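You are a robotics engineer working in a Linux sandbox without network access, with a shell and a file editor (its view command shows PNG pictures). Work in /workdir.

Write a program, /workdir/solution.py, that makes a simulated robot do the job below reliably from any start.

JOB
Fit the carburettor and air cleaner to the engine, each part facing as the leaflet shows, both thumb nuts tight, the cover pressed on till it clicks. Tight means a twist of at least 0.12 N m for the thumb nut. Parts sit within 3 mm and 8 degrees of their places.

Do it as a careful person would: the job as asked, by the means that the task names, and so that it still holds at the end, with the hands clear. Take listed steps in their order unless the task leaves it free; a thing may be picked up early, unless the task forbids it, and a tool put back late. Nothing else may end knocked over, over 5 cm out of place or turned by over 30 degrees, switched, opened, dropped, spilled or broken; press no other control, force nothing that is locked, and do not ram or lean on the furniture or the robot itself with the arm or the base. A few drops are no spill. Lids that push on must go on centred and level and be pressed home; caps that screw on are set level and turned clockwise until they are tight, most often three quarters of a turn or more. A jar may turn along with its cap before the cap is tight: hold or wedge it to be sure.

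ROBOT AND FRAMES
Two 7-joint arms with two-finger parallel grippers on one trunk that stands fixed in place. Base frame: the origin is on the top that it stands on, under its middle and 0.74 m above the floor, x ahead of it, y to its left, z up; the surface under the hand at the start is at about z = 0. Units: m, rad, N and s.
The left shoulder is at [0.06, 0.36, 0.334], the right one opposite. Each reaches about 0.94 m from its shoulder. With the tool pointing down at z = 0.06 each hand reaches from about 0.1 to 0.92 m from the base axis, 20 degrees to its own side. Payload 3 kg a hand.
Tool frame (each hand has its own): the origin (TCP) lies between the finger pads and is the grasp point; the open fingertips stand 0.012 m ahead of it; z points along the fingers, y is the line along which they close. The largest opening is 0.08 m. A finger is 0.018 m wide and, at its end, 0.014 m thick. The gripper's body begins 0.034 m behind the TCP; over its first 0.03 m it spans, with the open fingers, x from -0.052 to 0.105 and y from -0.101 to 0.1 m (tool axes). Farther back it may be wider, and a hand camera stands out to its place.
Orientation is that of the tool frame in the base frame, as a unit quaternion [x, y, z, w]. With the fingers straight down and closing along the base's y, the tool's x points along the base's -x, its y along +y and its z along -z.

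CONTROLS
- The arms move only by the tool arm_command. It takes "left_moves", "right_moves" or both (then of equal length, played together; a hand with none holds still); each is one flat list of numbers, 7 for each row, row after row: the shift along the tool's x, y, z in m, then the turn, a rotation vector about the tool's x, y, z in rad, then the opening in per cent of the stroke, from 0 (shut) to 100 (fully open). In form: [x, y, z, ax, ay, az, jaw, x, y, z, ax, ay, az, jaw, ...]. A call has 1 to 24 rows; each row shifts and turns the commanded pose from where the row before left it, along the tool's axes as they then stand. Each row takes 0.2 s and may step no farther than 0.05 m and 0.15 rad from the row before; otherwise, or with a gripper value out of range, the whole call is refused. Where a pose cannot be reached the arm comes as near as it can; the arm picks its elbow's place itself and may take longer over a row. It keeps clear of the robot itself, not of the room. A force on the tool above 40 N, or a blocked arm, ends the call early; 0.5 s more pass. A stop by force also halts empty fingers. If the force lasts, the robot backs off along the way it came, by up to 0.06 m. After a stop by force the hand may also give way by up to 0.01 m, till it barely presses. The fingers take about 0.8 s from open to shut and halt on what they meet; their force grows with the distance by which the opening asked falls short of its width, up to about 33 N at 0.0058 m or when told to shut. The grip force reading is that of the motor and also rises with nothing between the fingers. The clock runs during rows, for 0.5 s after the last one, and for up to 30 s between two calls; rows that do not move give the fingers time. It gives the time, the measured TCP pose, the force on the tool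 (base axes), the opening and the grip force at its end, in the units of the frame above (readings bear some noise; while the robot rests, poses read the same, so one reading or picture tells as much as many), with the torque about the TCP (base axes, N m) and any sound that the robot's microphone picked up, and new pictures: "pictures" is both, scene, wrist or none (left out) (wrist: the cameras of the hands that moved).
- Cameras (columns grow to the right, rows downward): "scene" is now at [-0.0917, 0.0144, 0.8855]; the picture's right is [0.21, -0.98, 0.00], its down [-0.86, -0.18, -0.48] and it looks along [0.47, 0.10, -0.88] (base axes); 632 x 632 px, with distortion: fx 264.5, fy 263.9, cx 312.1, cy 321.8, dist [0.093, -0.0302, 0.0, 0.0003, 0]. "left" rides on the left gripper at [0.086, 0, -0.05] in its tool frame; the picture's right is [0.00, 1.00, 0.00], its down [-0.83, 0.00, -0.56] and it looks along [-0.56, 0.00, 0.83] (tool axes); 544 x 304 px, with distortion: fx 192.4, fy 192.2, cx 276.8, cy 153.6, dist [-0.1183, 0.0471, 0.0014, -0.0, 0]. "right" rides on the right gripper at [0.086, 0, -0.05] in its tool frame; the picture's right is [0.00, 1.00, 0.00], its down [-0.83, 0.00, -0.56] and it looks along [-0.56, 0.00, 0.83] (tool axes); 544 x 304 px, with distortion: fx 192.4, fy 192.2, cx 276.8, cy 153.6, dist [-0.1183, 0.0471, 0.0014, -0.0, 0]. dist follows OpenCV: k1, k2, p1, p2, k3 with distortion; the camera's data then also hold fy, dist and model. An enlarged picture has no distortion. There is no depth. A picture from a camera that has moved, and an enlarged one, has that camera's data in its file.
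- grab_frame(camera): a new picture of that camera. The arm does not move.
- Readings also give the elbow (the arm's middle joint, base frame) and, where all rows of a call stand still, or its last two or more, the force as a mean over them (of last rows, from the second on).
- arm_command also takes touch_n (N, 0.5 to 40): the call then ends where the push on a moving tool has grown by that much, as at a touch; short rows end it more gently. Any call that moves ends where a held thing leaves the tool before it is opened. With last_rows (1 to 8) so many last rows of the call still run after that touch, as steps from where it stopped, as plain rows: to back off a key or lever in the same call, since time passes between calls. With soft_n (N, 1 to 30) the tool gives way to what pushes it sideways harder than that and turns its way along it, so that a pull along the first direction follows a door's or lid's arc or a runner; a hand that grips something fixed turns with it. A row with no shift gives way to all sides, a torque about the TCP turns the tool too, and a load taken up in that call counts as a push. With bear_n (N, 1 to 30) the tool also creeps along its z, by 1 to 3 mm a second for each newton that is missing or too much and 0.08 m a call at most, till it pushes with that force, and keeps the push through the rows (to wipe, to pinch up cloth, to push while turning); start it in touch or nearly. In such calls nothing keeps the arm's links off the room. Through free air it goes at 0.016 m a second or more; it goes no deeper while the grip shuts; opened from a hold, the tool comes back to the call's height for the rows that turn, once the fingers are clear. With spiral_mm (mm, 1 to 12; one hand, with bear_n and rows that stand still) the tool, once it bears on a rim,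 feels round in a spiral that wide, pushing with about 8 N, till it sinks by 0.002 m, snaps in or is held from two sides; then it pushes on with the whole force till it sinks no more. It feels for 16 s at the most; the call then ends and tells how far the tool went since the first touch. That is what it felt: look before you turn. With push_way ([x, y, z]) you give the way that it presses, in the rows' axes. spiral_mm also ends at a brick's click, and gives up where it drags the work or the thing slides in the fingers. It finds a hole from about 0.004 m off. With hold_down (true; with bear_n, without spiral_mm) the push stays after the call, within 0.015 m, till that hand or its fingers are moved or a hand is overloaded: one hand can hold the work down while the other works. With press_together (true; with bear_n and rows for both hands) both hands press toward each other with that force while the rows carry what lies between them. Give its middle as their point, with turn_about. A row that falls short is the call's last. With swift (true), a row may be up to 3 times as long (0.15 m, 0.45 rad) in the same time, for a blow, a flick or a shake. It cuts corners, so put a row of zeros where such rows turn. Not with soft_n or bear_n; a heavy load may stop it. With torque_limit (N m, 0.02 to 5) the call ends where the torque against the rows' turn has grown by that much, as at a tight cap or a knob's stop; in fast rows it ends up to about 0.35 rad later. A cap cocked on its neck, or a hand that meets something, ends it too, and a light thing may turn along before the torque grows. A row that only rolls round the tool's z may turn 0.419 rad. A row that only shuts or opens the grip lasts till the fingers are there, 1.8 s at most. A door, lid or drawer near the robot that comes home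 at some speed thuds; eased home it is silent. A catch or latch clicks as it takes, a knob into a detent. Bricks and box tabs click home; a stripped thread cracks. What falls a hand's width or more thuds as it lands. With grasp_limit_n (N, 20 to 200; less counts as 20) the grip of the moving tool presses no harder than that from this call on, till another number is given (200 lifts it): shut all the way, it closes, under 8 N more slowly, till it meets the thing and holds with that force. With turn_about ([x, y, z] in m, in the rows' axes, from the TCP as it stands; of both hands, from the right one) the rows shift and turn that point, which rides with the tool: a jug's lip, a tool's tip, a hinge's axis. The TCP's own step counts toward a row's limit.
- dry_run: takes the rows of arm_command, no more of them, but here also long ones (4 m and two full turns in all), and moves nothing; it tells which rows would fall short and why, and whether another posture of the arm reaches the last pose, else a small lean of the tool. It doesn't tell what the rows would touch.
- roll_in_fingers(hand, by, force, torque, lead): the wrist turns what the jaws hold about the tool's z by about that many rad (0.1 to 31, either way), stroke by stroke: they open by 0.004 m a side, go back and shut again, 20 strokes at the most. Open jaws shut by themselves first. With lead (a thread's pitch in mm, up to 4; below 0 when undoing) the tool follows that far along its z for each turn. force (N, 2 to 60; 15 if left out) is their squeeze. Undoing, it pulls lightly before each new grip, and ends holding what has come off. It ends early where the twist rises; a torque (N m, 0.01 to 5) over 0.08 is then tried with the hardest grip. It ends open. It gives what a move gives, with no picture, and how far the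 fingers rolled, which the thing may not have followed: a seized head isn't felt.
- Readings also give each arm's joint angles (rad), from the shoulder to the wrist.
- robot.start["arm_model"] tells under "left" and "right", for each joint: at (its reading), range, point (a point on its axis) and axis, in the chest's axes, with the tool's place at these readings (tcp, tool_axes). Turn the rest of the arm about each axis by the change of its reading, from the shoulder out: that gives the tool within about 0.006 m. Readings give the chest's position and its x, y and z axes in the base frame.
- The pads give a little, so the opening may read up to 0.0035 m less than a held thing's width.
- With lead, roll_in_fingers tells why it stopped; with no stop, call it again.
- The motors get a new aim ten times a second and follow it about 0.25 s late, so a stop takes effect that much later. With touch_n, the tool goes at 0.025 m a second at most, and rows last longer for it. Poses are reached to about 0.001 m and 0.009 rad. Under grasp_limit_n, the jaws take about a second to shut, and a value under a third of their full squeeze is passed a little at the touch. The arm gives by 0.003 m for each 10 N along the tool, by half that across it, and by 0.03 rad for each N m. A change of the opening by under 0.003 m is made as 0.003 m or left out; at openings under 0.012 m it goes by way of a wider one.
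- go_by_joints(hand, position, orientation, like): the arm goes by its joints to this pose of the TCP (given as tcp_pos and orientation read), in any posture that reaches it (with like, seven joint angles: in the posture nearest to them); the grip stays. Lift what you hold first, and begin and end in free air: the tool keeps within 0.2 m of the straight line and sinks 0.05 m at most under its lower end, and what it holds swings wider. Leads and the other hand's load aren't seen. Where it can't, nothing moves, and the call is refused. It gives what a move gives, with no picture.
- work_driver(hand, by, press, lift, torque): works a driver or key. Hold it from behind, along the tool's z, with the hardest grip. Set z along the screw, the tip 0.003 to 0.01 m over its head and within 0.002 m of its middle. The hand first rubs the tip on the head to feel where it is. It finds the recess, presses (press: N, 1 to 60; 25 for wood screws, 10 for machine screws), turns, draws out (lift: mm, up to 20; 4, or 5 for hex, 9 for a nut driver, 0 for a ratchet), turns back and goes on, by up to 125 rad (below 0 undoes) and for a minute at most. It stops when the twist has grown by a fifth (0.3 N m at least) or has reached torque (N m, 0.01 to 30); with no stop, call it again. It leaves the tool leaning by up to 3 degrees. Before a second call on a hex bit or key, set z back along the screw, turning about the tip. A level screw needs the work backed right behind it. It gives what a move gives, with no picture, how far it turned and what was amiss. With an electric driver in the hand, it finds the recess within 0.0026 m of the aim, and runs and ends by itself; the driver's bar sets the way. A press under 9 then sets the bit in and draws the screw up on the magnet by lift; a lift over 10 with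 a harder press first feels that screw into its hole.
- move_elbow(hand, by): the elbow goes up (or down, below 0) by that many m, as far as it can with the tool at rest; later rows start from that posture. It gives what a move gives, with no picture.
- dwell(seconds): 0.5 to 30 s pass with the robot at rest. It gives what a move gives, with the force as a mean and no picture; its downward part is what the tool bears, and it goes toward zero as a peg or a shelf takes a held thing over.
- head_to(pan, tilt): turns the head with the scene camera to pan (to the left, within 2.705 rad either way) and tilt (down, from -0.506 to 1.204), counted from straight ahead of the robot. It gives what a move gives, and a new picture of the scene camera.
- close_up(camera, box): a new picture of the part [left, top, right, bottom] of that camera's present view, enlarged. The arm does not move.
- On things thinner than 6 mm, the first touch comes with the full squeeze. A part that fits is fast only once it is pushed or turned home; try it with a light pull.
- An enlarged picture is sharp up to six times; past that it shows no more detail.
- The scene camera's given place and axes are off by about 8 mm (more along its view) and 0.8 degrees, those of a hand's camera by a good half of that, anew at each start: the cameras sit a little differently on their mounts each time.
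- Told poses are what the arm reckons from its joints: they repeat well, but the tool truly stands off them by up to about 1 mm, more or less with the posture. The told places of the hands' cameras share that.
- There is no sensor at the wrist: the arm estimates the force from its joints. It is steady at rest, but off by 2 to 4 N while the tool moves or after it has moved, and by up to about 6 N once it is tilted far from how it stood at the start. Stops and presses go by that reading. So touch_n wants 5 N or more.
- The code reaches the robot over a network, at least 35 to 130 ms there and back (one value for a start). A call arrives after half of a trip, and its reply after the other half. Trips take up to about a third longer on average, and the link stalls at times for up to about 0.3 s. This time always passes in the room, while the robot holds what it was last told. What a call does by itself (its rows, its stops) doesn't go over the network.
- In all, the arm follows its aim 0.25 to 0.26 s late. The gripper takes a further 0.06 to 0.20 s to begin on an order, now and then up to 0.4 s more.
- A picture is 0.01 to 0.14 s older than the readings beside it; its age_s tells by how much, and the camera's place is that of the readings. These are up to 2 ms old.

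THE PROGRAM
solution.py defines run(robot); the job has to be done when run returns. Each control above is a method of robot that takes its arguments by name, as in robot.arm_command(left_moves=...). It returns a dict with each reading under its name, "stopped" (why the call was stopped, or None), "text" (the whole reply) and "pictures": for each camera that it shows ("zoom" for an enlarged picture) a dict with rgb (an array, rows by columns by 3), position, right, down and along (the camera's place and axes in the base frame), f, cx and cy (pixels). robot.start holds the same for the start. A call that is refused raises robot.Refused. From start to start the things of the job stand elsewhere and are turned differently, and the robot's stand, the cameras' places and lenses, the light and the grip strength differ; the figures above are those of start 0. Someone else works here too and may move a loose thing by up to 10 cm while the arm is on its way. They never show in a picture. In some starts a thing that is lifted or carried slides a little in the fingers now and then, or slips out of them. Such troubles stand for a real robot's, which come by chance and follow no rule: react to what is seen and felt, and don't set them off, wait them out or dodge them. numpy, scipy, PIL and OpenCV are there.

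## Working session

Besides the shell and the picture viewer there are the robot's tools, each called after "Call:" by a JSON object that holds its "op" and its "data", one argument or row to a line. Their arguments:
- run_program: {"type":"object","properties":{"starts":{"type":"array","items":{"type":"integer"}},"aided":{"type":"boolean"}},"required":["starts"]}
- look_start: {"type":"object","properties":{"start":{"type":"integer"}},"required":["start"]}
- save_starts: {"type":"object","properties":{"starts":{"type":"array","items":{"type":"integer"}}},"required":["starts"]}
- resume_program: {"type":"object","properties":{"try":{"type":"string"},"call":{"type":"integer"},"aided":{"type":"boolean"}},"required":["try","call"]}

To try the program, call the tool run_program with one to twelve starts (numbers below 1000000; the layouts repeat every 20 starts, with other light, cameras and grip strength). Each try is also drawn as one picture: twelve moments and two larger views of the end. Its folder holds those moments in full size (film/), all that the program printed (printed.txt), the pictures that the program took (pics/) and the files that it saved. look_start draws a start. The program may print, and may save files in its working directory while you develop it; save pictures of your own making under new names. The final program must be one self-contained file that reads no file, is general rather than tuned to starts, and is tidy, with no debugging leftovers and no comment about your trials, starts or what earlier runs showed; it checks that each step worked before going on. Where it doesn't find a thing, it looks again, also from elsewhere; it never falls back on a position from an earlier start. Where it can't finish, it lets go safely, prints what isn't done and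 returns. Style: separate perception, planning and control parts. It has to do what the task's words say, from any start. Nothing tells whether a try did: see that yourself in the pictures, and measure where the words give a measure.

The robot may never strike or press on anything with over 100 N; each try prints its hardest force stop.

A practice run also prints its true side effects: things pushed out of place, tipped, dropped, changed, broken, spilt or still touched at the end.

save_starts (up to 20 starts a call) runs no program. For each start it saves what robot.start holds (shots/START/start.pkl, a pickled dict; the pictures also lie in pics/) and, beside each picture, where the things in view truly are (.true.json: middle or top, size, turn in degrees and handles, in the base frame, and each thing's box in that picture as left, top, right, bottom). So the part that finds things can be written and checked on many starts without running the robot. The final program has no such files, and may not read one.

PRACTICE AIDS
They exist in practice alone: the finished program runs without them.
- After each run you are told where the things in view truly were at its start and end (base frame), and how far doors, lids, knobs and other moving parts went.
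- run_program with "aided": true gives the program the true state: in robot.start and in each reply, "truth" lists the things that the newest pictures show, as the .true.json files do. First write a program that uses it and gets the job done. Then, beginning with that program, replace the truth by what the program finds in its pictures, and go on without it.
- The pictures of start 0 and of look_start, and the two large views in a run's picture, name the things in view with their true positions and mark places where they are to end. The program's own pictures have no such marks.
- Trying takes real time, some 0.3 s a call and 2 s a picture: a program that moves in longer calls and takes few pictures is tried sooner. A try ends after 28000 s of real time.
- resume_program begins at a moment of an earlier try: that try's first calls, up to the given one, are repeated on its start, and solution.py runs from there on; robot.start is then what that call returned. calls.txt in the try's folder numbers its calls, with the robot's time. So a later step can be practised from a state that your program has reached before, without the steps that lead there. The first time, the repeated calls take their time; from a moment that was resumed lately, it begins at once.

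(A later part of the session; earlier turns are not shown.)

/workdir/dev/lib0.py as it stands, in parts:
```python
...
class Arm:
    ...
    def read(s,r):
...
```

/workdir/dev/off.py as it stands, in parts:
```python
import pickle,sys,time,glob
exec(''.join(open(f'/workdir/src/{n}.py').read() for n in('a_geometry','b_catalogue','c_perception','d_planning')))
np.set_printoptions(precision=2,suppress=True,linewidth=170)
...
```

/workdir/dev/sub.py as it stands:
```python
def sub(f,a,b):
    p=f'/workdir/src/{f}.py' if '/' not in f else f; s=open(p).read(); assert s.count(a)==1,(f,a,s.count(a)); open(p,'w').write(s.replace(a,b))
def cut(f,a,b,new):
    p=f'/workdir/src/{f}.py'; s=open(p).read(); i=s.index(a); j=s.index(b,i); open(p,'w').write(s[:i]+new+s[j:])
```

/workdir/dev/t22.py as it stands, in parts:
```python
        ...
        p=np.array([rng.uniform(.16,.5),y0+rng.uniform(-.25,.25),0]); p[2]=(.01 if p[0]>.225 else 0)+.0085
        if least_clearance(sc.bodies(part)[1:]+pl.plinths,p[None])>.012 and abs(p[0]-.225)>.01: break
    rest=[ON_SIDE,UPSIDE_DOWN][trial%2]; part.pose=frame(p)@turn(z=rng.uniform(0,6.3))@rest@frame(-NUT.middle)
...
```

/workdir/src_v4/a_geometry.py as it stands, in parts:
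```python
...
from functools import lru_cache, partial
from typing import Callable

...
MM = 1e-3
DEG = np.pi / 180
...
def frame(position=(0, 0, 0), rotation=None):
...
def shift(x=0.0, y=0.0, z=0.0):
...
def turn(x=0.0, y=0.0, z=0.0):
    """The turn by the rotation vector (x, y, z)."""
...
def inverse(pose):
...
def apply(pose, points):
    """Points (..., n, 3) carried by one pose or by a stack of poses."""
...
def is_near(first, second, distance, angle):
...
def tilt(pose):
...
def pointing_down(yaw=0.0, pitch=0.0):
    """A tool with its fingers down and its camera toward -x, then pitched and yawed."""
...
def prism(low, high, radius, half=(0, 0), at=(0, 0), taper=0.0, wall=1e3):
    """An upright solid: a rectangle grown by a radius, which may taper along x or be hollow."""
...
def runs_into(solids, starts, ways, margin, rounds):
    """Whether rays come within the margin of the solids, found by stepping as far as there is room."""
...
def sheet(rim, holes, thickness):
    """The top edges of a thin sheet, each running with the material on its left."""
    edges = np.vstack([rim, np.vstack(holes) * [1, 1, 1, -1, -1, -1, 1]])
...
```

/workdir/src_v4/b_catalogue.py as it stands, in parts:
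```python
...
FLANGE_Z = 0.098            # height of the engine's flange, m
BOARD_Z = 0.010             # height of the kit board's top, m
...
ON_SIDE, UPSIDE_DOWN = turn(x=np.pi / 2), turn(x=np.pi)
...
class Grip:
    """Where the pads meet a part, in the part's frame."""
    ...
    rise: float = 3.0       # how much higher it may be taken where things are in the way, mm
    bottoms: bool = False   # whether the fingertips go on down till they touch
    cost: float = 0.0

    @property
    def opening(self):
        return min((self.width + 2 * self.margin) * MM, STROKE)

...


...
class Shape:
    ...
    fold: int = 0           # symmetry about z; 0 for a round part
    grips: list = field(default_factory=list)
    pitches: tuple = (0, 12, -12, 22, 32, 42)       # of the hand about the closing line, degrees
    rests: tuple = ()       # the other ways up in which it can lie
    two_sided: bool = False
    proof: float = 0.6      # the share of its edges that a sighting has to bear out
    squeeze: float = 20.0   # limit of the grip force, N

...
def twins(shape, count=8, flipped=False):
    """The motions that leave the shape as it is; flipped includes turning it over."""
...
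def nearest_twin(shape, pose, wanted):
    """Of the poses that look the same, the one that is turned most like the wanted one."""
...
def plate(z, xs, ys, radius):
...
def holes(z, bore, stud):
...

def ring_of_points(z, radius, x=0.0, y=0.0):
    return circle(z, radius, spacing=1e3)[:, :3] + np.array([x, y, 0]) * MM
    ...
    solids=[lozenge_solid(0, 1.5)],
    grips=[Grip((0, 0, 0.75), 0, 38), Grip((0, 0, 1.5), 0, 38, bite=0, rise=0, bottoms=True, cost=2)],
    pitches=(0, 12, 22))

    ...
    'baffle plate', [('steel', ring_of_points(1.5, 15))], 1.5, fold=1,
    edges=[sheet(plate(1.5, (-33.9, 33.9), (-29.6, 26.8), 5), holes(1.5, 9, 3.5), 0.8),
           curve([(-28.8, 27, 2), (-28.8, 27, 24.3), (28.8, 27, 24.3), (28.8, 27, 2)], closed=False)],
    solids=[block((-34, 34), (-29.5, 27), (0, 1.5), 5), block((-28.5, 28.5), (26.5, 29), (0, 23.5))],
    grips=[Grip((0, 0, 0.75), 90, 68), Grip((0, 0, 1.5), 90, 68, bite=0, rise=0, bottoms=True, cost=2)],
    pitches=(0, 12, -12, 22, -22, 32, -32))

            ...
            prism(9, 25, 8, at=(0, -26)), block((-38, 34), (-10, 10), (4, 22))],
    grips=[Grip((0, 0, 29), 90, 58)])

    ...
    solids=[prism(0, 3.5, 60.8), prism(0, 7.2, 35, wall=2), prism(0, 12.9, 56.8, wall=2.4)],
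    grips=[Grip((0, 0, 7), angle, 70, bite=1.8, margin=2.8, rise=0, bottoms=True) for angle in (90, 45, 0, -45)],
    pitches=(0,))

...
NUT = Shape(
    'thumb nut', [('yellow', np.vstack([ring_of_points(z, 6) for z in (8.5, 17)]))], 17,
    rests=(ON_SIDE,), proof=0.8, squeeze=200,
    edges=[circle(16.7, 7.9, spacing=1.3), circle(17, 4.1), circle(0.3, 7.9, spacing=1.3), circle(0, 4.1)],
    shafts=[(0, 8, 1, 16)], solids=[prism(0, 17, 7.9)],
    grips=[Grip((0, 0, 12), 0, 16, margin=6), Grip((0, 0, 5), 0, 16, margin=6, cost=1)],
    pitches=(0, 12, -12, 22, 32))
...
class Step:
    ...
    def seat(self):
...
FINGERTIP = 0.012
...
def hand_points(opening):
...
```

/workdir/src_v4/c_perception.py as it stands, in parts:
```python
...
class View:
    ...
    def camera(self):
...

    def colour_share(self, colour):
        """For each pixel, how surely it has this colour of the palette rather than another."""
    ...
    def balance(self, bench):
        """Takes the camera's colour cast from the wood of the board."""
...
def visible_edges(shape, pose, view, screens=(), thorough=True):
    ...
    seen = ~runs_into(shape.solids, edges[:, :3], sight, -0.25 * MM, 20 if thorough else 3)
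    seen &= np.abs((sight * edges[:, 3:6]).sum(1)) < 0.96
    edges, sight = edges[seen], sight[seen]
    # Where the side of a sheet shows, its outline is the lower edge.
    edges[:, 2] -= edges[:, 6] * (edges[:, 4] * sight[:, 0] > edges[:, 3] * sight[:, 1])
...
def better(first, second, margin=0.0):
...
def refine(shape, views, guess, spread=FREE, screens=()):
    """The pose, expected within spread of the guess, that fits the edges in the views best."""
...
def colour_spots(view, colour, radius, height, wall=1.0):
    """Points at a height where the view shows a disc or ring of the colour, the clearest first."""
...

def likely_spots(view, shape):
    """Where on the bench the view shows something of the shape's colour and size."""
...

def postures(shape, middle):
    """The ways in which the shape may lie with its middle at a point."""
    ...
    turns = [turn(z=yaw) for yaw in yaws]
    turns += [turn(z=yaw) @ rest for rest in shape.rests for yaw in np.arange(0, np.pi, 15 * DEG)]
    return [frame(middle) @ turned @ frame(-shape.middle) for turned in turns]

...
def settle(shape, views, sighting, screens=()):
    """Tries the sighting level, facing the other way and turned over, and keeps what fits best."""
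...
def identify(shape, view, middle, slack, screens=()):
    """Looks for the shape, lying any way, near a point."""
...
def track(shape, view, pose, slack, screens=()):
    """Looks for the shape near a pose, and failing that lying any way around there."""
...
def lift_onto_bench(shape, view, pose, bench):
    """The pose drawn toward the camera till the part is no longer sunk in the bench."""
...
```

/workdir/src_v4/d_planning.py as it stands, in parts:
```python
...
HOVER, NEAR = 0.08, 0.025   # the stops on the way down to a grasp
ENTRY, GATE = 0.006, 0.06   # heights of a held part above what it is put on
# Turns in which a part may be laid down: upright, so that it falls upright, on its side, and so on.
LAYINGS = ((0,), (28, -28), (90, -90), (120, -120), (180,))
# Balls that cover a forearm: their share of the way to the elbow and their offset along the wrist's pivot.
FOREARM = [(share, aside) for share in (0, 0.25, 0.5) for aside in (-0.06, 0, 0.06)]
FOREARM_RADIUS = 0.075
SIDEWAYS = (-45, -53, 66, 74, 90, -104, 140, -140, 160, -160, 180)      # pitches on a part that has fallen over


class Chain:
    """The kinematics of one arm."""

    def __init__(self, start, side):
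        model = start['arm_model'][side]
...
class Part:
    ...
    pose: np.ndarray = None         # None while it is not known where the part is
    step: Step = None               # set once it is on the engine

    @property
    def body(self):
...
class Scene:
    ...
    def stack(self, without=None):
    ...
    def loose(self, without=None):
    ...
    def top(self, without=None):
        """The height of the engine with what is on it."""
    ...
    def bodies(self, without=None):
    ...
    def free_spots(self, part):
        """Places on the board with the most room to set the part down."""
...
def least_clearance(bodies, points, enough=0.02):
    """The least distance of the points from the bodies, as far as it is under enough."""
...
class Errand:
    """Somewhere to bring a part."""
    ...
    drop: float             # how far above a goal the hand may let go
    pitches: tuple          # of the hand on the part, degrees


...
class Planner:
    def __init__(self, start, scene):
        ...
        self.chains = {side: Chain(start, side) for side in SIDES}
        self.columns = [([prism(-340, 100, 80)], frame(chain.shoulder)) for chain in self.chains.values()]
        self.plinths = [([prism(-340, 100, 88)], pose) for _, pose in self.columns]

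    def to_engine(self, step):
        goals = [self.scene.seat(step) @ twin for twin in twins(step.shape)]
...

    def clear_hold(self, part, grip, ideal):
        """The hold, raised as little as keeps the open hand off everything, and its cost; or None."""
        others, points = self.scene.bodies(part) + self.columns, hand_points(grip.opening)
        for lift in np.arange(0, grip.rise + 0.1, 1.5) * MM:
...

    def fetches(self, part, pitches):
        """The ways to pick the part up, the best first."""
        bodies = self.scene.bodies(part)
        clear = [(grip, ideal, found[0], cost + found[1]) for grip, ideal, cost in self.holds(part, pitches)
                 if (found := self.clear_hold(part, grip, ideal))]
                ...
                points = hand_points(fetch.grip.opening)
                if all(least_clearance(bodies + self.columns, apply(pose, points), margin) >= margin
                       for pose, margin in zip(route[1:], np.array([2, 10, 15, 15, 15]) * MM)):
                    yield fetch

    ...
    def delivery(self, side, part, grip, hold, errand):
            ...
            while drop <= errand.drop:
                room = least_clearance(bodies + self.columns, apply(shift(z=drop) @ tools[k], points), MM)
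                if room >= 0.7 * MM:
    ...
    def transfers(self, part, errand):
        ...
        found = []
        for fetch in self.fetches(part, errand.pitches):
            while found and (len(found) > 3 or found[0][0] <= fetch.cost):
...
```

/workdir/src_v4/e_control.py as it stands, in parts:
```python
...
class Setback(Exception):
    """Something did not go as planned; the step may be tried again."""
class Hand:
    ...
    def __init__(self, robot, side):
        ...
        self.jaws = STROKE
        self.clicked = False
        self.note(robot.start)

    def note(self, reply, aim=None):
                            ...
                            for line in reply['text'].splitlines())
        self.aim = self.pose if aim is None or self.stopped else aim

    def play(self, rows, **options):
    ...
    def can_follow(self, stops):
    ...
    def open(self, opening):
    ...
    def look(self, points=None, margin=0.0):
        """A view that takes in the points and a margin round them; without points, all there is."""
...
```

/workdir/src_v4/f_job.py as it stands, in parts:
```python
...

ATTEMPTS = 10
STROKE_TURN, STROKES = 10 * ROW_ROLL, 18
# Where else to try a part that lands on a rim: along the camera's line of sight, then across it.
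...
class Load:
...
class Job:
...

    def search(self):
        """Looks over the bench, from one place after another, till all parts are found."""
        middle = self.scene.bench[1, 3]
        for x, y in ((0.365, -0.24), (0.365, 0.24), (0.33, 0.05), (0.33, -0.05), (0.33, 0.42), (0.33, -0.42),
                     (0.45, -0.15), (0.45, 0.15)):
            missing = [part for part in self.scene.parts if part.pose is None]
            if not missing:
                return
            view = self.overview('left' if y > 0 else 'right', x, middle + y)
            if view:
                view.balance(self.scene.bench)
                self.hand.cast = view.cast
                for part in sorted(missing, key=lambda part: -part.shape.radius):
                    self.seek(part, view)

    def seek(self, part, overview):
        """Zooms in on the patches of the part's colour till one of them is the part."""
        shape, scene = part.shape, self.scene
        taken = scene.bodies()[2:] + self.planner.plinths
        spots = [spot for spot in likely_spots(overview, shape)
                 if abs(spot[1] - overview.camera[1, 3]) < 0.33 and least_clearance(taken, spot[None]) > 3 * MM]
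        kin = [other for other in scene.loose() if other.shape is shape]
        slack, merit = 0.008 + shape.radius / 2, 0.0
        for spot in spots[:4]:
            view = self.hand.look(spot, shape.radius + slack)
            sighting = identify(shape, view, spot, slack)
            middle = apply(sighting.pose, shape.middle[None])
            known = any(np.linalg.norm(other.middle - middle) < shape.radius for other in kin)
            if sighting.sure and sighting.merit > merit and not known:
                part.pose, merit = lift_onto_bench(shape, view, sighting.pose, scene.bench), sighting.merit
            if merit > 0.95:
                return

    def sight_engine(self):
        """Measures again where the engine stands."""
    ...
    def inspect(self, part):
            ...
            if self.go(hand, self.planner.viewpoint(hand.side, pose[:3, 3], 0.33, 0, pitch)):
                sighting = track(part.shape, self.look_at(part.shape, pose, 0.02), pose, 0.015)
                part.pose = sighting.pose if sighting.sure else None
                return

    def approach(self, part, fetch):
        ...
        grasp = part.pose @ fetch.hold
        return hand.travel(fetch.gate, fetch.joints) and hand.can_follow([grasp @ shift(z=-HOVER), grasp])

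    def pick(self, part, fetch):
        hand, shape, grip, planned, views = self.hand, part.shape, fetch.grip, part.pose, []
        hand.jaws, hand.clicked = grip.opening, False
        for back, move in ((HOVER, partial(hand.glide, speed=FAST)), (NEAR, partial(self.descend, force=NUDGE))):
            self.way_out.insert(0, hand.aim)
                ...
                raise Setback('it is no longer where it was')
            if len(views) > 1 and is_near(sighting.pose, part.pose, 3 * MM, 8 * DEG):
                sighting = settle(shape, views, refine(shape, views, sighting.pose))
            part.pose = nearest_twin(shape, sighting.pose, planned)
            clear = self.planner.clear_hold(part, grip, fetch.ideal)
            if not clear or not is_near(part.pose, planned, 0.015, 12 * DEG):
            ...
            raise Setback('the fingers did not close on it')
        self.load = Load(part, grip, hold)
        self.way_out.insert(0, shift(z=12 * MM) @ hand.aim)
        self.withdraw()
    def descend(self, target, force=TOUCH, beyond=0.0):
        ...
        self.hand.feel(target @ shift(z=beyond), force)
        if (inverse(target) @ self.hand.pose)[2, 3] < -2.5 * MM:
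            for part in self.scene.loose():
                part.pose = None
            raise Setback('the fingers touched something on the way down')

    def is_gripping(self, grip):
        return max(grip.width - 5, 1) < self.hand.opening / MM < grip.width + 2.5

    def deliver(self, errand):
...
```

View /workdir/pics/a.png

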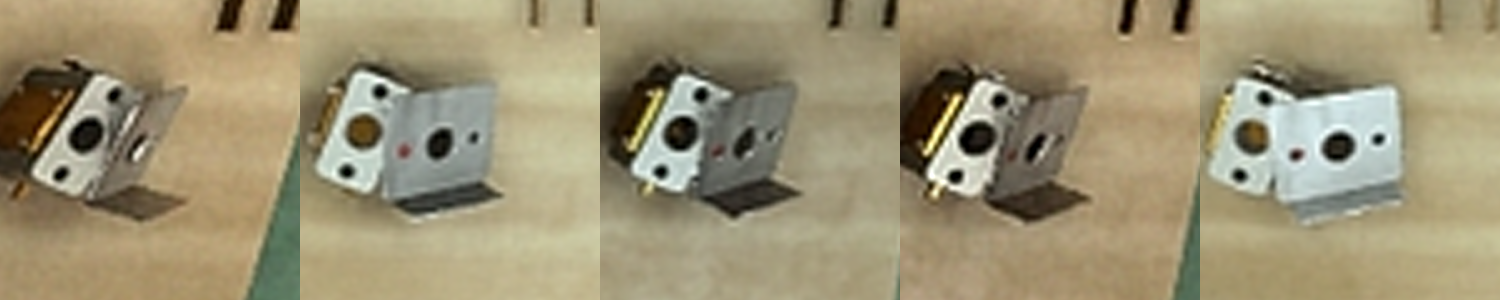

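```bash
cd /workdir && python3 - <<'E'
exec(open('dev/sub.py').read())
# ---- catalogue
sub('b_catalogue','''    bottoms: bool = False   # whether the fingertips go on down till they touch
    cost: float = 0.0
''','''    bottoms: bool = False   # whether the fingertips go on down till they touch
    roll: float = 0.0       # of the closing line out of the part's level, degrees
    swing: float = 180.0    # the largest pitch of the hand at which it holds, degrees
    spare: bool = False     # whether it will only do for laying the part out afresh
    cost: float = 0.0
''')
sub('b_catalogue','''    rests: tuple = ()       # the other ways up in which it can lie
''','''    rests: tuple = ()       # the other ways up in which it can lie
    layings: tuple = (0, 28)                        # leans at which it may be laid down, the best first
''')
sub('b_catalogue','''    grips=[Grip((0, 0, 0.75), 0, 38), Grip((0, 0, 1.5), 0, 38, bite=0, rise=0, bottoms=True, cost=2)],
    pitches=(0, 12, 22))''','''    grips=[grip for angle, width, cost in ((0, 38, 0), (27, 38, 3), (-27, 38, 3), (90, 62, 3.5))
           for grip in edge_grips((0, 0, 0.75), angle, width, cost)],
    pitches=(0, 12, 22))''')
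sub('b_catalogue','''def ring_of_points(''','''def edge_grips(point, angle, width, cost=0.0):
    """The grips of a sheet by its edges: with room under it, and off a bare top."""
    return [Grip(point, angle, width, cost=cost),
            Grip(point, angle, width, bite=-0.75, bottoms=True, swing=23, cost=cost + 2)]


def ring_of_points(''')
sub('b_catalogue','''    edges=[sheet(plate(1.5, (-33.9, 33.9), (-29.6, 26.8), 5), holes(1.5, 9, 3.5), 0.8),
''','''    edges=[*(sheet(plate(z, (-33.9, 33.9), (-29.6, 26.8), 5), holes(z, 9, 3.5), thickness)
             for z, thickness in ((1.5, 0.8), (0, -0.8))),
''')
sub('b_catalogue','''    grips=[Grip((0, 0, 0.75), 90, 68), Grip((0, 0, 1.5), 90, 68, bite=0, rise=0, bottoms=True, cost=2)],
    pitches=(0, 12, -12, 22, -22, 32, -32))''','''    grips=[*edge_grips((0, 0, 0.75), 90, 68), Grip((0, 27.8, 18), 0, 1.5, margin=7, cost=1.2),
           Grip((0, 14, 0.75), 90, 68, spare=True)],
    pitches=(0, 12, -12, 22, -22, 32, -32), rests=(turn(x=158.5 * DEG),), layings=(0, 30, 70))''')
sub('b_catalogue','''    grips=[Grip((0, 0, 29), 90, 58)])''','''    grips=[Grip((0, 0, 29), 90, 58), *(Grip((0, 0, 29), angle, 62, spare=True, cost=1) for angle in (68, 112)),
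           Grip((0, 0, 32.5), 0, 32, bite=1.5, rise=0, swing=0, spare=True, cost=2)])''')
sub('b_catalogue','''    grips=[Grip((0, 0, 7), angle, 70, bite=1.8, margin=2.8, rise=0, bottoms=True) for angle in (90, 45, 0, -45)],
''','''    grips=[Grip((0, 0, 7), angle, 70, bite=1.8, margin=2.8, rise=0, bottoms=True, swing=0)
           for angle in (90, 45, 0, -45)],
''')
sub('b_catalogue','''    rests=(ON_SIDE,), proof=0.8, squeeze=200,''','''    rests=(ON_SIDE,), layings=(0, 28, 90, 120, 180), proof=0.8, squeeze=200,''')
sub('b_catalogue','''Grip((0, 0, 5), 0, 16, margin=6, cost=1)],''','''Grip((0, 0, 5), 0, 16, margin=6, cost=1),
           Grip((0, 0, 8.5), 0, 17, margin=6, roll=90, swing=0, spare=True, cost=1)],''')
sub('a_geometry','''"""The top edges of a thin sheet, each running with the material on its left."""''','''"""The edges of a thin sheet's top, or with a thickness below 0 of its underside, each
    running with the material on its left."""''')
# ---- perception
sub('c_perception','''    seen &= np.abs((sight * edges[:, 3:6]).sum(1)) < 0.96
''','''    seen &= (np.abs((sight * edges[:, 3:6]).sum(1)) < 0.96) & (edges[:, 6] * sight[:, 2] >= 0)
''')
sub('c_perception','''    # Where the side of a sheet shows, its outline is the lower edge.''','''    # Where the side of a sheet shows, its outline is the edge of the far face.''')
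sub('c_perception','''    def colour_share(self, colour):''','''    def hides(self, point):
        """Whether the gripper stands between the camera and the point."""
        point = apply(inverse(self.tool), np.atleast_2d(point))
        sight = self.mount[:3, 3] - point
        return runs_into(self.gripper[0], point, sight / np.linalg.norm(sight), 3 * MM, 20)[0]

    def colour_share(self, colour):''')
cut('c_perception','def likely_spots','def postures','''def likely_spots(view, shape, level):
    """Where the view shows something of the shape's colour and size, if it lies at this level."""
    spots = colour_spots(view, shape.colours[0][0], shape.radius + 1 * MM,
                         level + max(shape.height / 2, 8 * MM), shape.solids[0][7] + 8 * MM)
    return [spot for spot in spots if abs(spot[1] - view.camera[1, 3]) < 0.33 and not view.hides(spot)]


''')
sub('c_perception','''    turns += [turn(z=yaw) @ rest for rest in shape.rests for yaw in np.arange(0, np.pi, 15 * DEG)]
''','''    yaws = yaws if shape.fold else np.arange(0, np.pi, 15 * DEG)
    turns += [turn(z=yaw) @ rest for rest in shape.rests for yaw in yaws]
''')
# ---- planning
cut('d_planning','# Turns in which a part','# Balls that','')
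cut('d_planning','SIDEWAYS =','\n\n\nclass Chain','COLUMN, OTHER_COLUMN = 96, 112      # how far a hand keeps from the axis of its own arm and of the other, mm')
sub('d_planning','''    step: Step = None               # set once it is on the engine
''','''    step: Step = None               # set once it is on the engine
    misses: list = field(default_factory=list)      # grasps that have failed since it was last held
''')
sub('d_planning','''    pitches: tuple          # of the hand on the part, degrees
''','''    grips: list
    pitches: tuple          # of the hand on the part, degrees
''')
cut('d_planning','        self.columns = [([prism','    def clear_hold','''
    def columns(self, side=None):
        """The columns of the arms, as far as a hand has to keep off them."""
        return [([prism(-340, 100, COLUMN if side in (None, other) else OTHER_COLUMN)], frame(chain.shoulder))
                for other, chain in self.chains.items()]

    def to_engine(self, step):
        shape = step.shape
        goals = [self.scene.seat(step) @ twin for twin in twins(shape)]
        return Errand(lambda hold: goals, (step.guided - step.level) * MM,
                      [grip for grip in shape.grips if not grip.spare], shape.pitches)

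    def to_board(self, part):
        """The errands that lay a part on a free spot, the most useful first."""
        shape, spots = part.shape, self.scene.free_spots(part)

        def goals(lean, hold):
            axis = np.r_[hold[:2, 1], 0] if abs(hold[2, 1]) < 0.5 else hold[:3, 0]
            turns = [turn(*axis * angle * DEG) for angle in {lean, -lean}]
            return [spot @ shift(z=-apply(turned, shape.hull)[:, 2].min()) @ turned
                    for spot in spots for turned in turns]

        return [Errand(partial(goals, lean), (3 if lean or shape is NUT else 8) * MM, shape.grips,
                       np.arange(-180, 180, 7.5)) for lean in shape.layings]

    def holds(self, part, errand):
        """Every grip of the part in which the hand comes from above, with its cost."""
        shape = part.shape
        for twin, grip, pitch in product(twins(shape, 12), errand.grips, errand.pitches):
            centred = grip.point[1] == 0 and shape.fold != 1 and not grip.roll
            for angle in ([grip.angle] if centred else [grip.angle, grip.angle + 180]) * (abs(pitch) <= grip.swing):
                hold = (twin @ frame(np.array(grip.point) * MM) @ turn(x=grip.roll * DEG)
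                        @ pointing_down(angle * DEG, pitch * DEG) @ shift(z=grip.bite * MM - FINGERTIP))
                tool = part.pose @ hold
                lean = 180 - tilt(tool) / DEG
                if lean < 53 and abs(tool[2, 1]) < 0.6:
                    slant = abs(pitch) if abs(pitch) < 45 and not grip.roll else lean
                    misses = sum(is_near(tool, miss, 0.015, 14 * DEG) for miss in part.misses)
                    yield grip, hold, grip.cost + (slant / 40) ** 2 + slant / 100 + abs(tool[2, 1]) + misses

''')
sub('d_planning',"self.scene.bodies(part) + self.columns, hand_points(grip.opening)","self.scene.bodies(part) + self.columns(), hand_points(grip.opening)")
sub('d_planning','''    def fetches(self, part, pitches):''','''    def fetches(self, part, errand):''')
sub('d_planning','''in self.holds(part, pitches)''','''in self.holds(part, errand)''')
sub('d_planning','''                if all(least_clearance(bodies + self.columns, apply(pose, points), margin) >= margin
                       for pose, margin in zip(route[1:], np.array([2, 10, 15, 15, 15]) * MM)):
''','''                others = bodies + self.columns(fetch.side)
                if all(least_clearance(others, apply(pose, points), margin) >= margin
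                       for pose, margin in zip(route, np.array([0.5, 2, 10, 15, 15, 15]) * MM)):
''')
sub('d_planning','''bodies + self.columns, apply(shift(z=drop)''','''bodies + self.columns(side), apply(shift(z=drop)''')
sub('d_planning','''self.fetches(part, errand.pitches)''','''self.fetches(part, errand)''')
sub('a_geometry','''from typing import Callable''','''from itertools import product
from typing import Callable''')
# ---- control
sub('e_control','''        self.clicked = False
''','''        self.clicked = self.dropped = False
''')
sub('e_control','''        self.aim = self.pose if aim is None or self.stopped else aim
''','''        self.dropped |= 'left the tool' in (self.stopped or '')
        self.aim = self.pose if aim is None or self.stopped or 'out of reach' in reply['text'] else aim
''')
# ---- job
cut('f_job','    def search(self):','    def sight_engine','''    def search(self):
        """Looks over the bench from one place after another, and then on and against the things
        that stand there, till all parts are found."""
        scene = self.scene
        for on_top, (x, y) in product((False, True), OVERVIEWS):
            missing = [part for part in scene.parts if part.pose is None]
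            if not missing:
                return
            view = self.overview('left' if y > 0 else 'right', x, scene.bench[1, 3] + y)
            if view:
                view.balance(scene.bench)
                self.hand.cast = view.cast
                for part in sorted(missing, key=lambda part: -part.shape.radius):
                    self.seek(part, self.planner.haunts(part.shape, view, on_top))

    def seek(self, part, spots):
        """Zooms in on the spots till one of them is the part."""
        shape, scene = part.shape, self.scene
        kin = [other for other in scene.stack() + scene.loose() if other.shape is shape]
        slack, merit = 0.008 + shape.radius / 2, 0.0
        for spot in spots:
            view = self.hand.look(spot, shape.radius + slack)
            sighting = identify(shape, view, spot, slack)
            middle = apply(sighting.pose, shape.middle[None])
            known = any(np.linalg.norm(other.middle - middle) < shape.radius for other in kin)
            if sighting.sure and sighting.merit > merit and not known and not view.hides(middle):
                part.pose, merit = lift_onto_bench(shape, view, sighting.pose, scene.bench), sighting.merit
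            if merit > 0.95:
                return

''')
sub('d_planning','''    def to_engine(self, step):''','''    def haunts(self, shape, view, on_top):
        """The likeliest places in the view for a missing part: on the bench, or on top of other things."""
        scene = self.scene
        things, fixtures = scene.bodies()[3:], scene.bodies()[2:3] + self.columns()
        if not on_top:
            return [spot for spot in likely_spots(view, shape, BOARD_Z)
                    if least_clearance(things + fixtures, spot[None]) > 3 * MM][:4]
        levels = (0.025, FLANGE_Z - 8 * MM, max([FLANGE_Z] + [part.middle[2] for part in scene.stack()]))
        return [spot for level in levels for spot in [spot for spot in likely_spots(view, shape, level)
                if least_clearance(things, spot[None], 1.0) < shape.height / 2 + 0.015][:2]]

    def to_engine(self, step):''')
sub('f_job','''ATTEMPTS = 10
''','''ATTEMPTS = 12
# Where the hands look over the bench from: ahead of the robot, and aside from the engine.
OVERVIEWS = ((0.365, -0.24), (0.365, 0.24), (0.33, 0.05), (0.33, -0.05), (0.33, 0.42), (0.33, -0.42),
             (0.45, -0.15), (0.45, 0.15))
''')
sub('f_job','''                sighting = track(part.shape, self.look_at(part.shape, pose, 0.02), pose, 0.015)
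                part.pose = sighting.pose if sighting.sure else None
                return
''','''                view = self.look_at(part.shape, pose, 0.02)
                sighting = track(part.shape, view, pose, 0.015)
                if sighting.sure:
                    part.pose = lift_onto_bench(part.shape, view, sighting.pose, self.scene.bench)
                return
''')
sub('f_job','''hand.can_follow([grasp @ shift(z=-HOVER), grasp])''','''hand.can_follow(
            [grasp @ shift(z=-HOVER), grasp @ shift(z=5 * MM)])''')
sub('f_job','''        hand.jaws, hand.clicked = grip.opening, False
''','''        hand.jaws, hand.clicked, hand.dropped = grip.opening, False, False
        part.misses.append(planned @ fetch.hold)
''')
sub('f_job','''            if len(views) > 1 and is_near(sighting.pose, part.pose, 3 * MM, 8 * DEG):
                sighting = settle(shape, views, refine(shape, views, sighting.pose))
            part.pose = nearest_twin(shape, sighting.pose, planned)
''','''            if len(views) > 1:
                joint = better(*(refine(shape, views, pose) for pose in (sighting.pose, part.pose)))
                sighting = better(settle(shape, views, joint), sighting, 0.15)
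            part.pose = nearest_twin(shape, lift_onto_bench(shape, views[-1], sighting.pose, self.scene.bench), planned)
''')
sub('f_job','''        self.load = Load(part, grip, hold)
''','''        self.load, part.misses = Load(part, grip, hold), []
''')
sub('f_job','''        if (inverse(target) @ self.hand.pose)[2, 3] < -2.5 * MM:
            for part in self.scene.loose():
                part.pose = None
            raise Setback('the fingers touched something on the way down')
''','''        if (inverse(target) @ self.hand.pose)[2, 3] > -2.5 * MM:
            return
        if not self.hand.stopped:
            raise Setback('the arm fell short')
        for part in self.scene.loose():
            part.pose = None
        raise Setback('the fingers touched something on the way down')
''')
sub('f_job','''        return max(grip.width - 5, 1) < self.hand.opening / MM < grip.width + 2.5
''','''        return not self.hand.dropped and -5 < self.hand.opening / MM - grip.width < 2.5
''')
E
sed -i "s/pl.plinths/pl.columns()/" dev/t22.py dev/t23.py; python3 dev/t4.py 2 8 0 2>&1 | cut -c1-150
```

```text
layout 2
  gasket            0.4s kind 0 right ang   0 relpitch   0 tilt  0 cost 1.65+0.09 drop  5 back   5 [ 1.2  0.3 -0.1  1.8  0.   1.1 -0.4] 
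Traceback (most recent call last):
  File "/workdir/dev/t4.py", line 24, in <module>
    f=next(pl.transfers(part,errand),None)
  File "<string>", line 1169, in transfers
  File "<string>", line 1113, in fetches
  File "<string>", line 1080, in holds
TypeError: can't multiply sequence by non-int of type 'numpy.bool'
```

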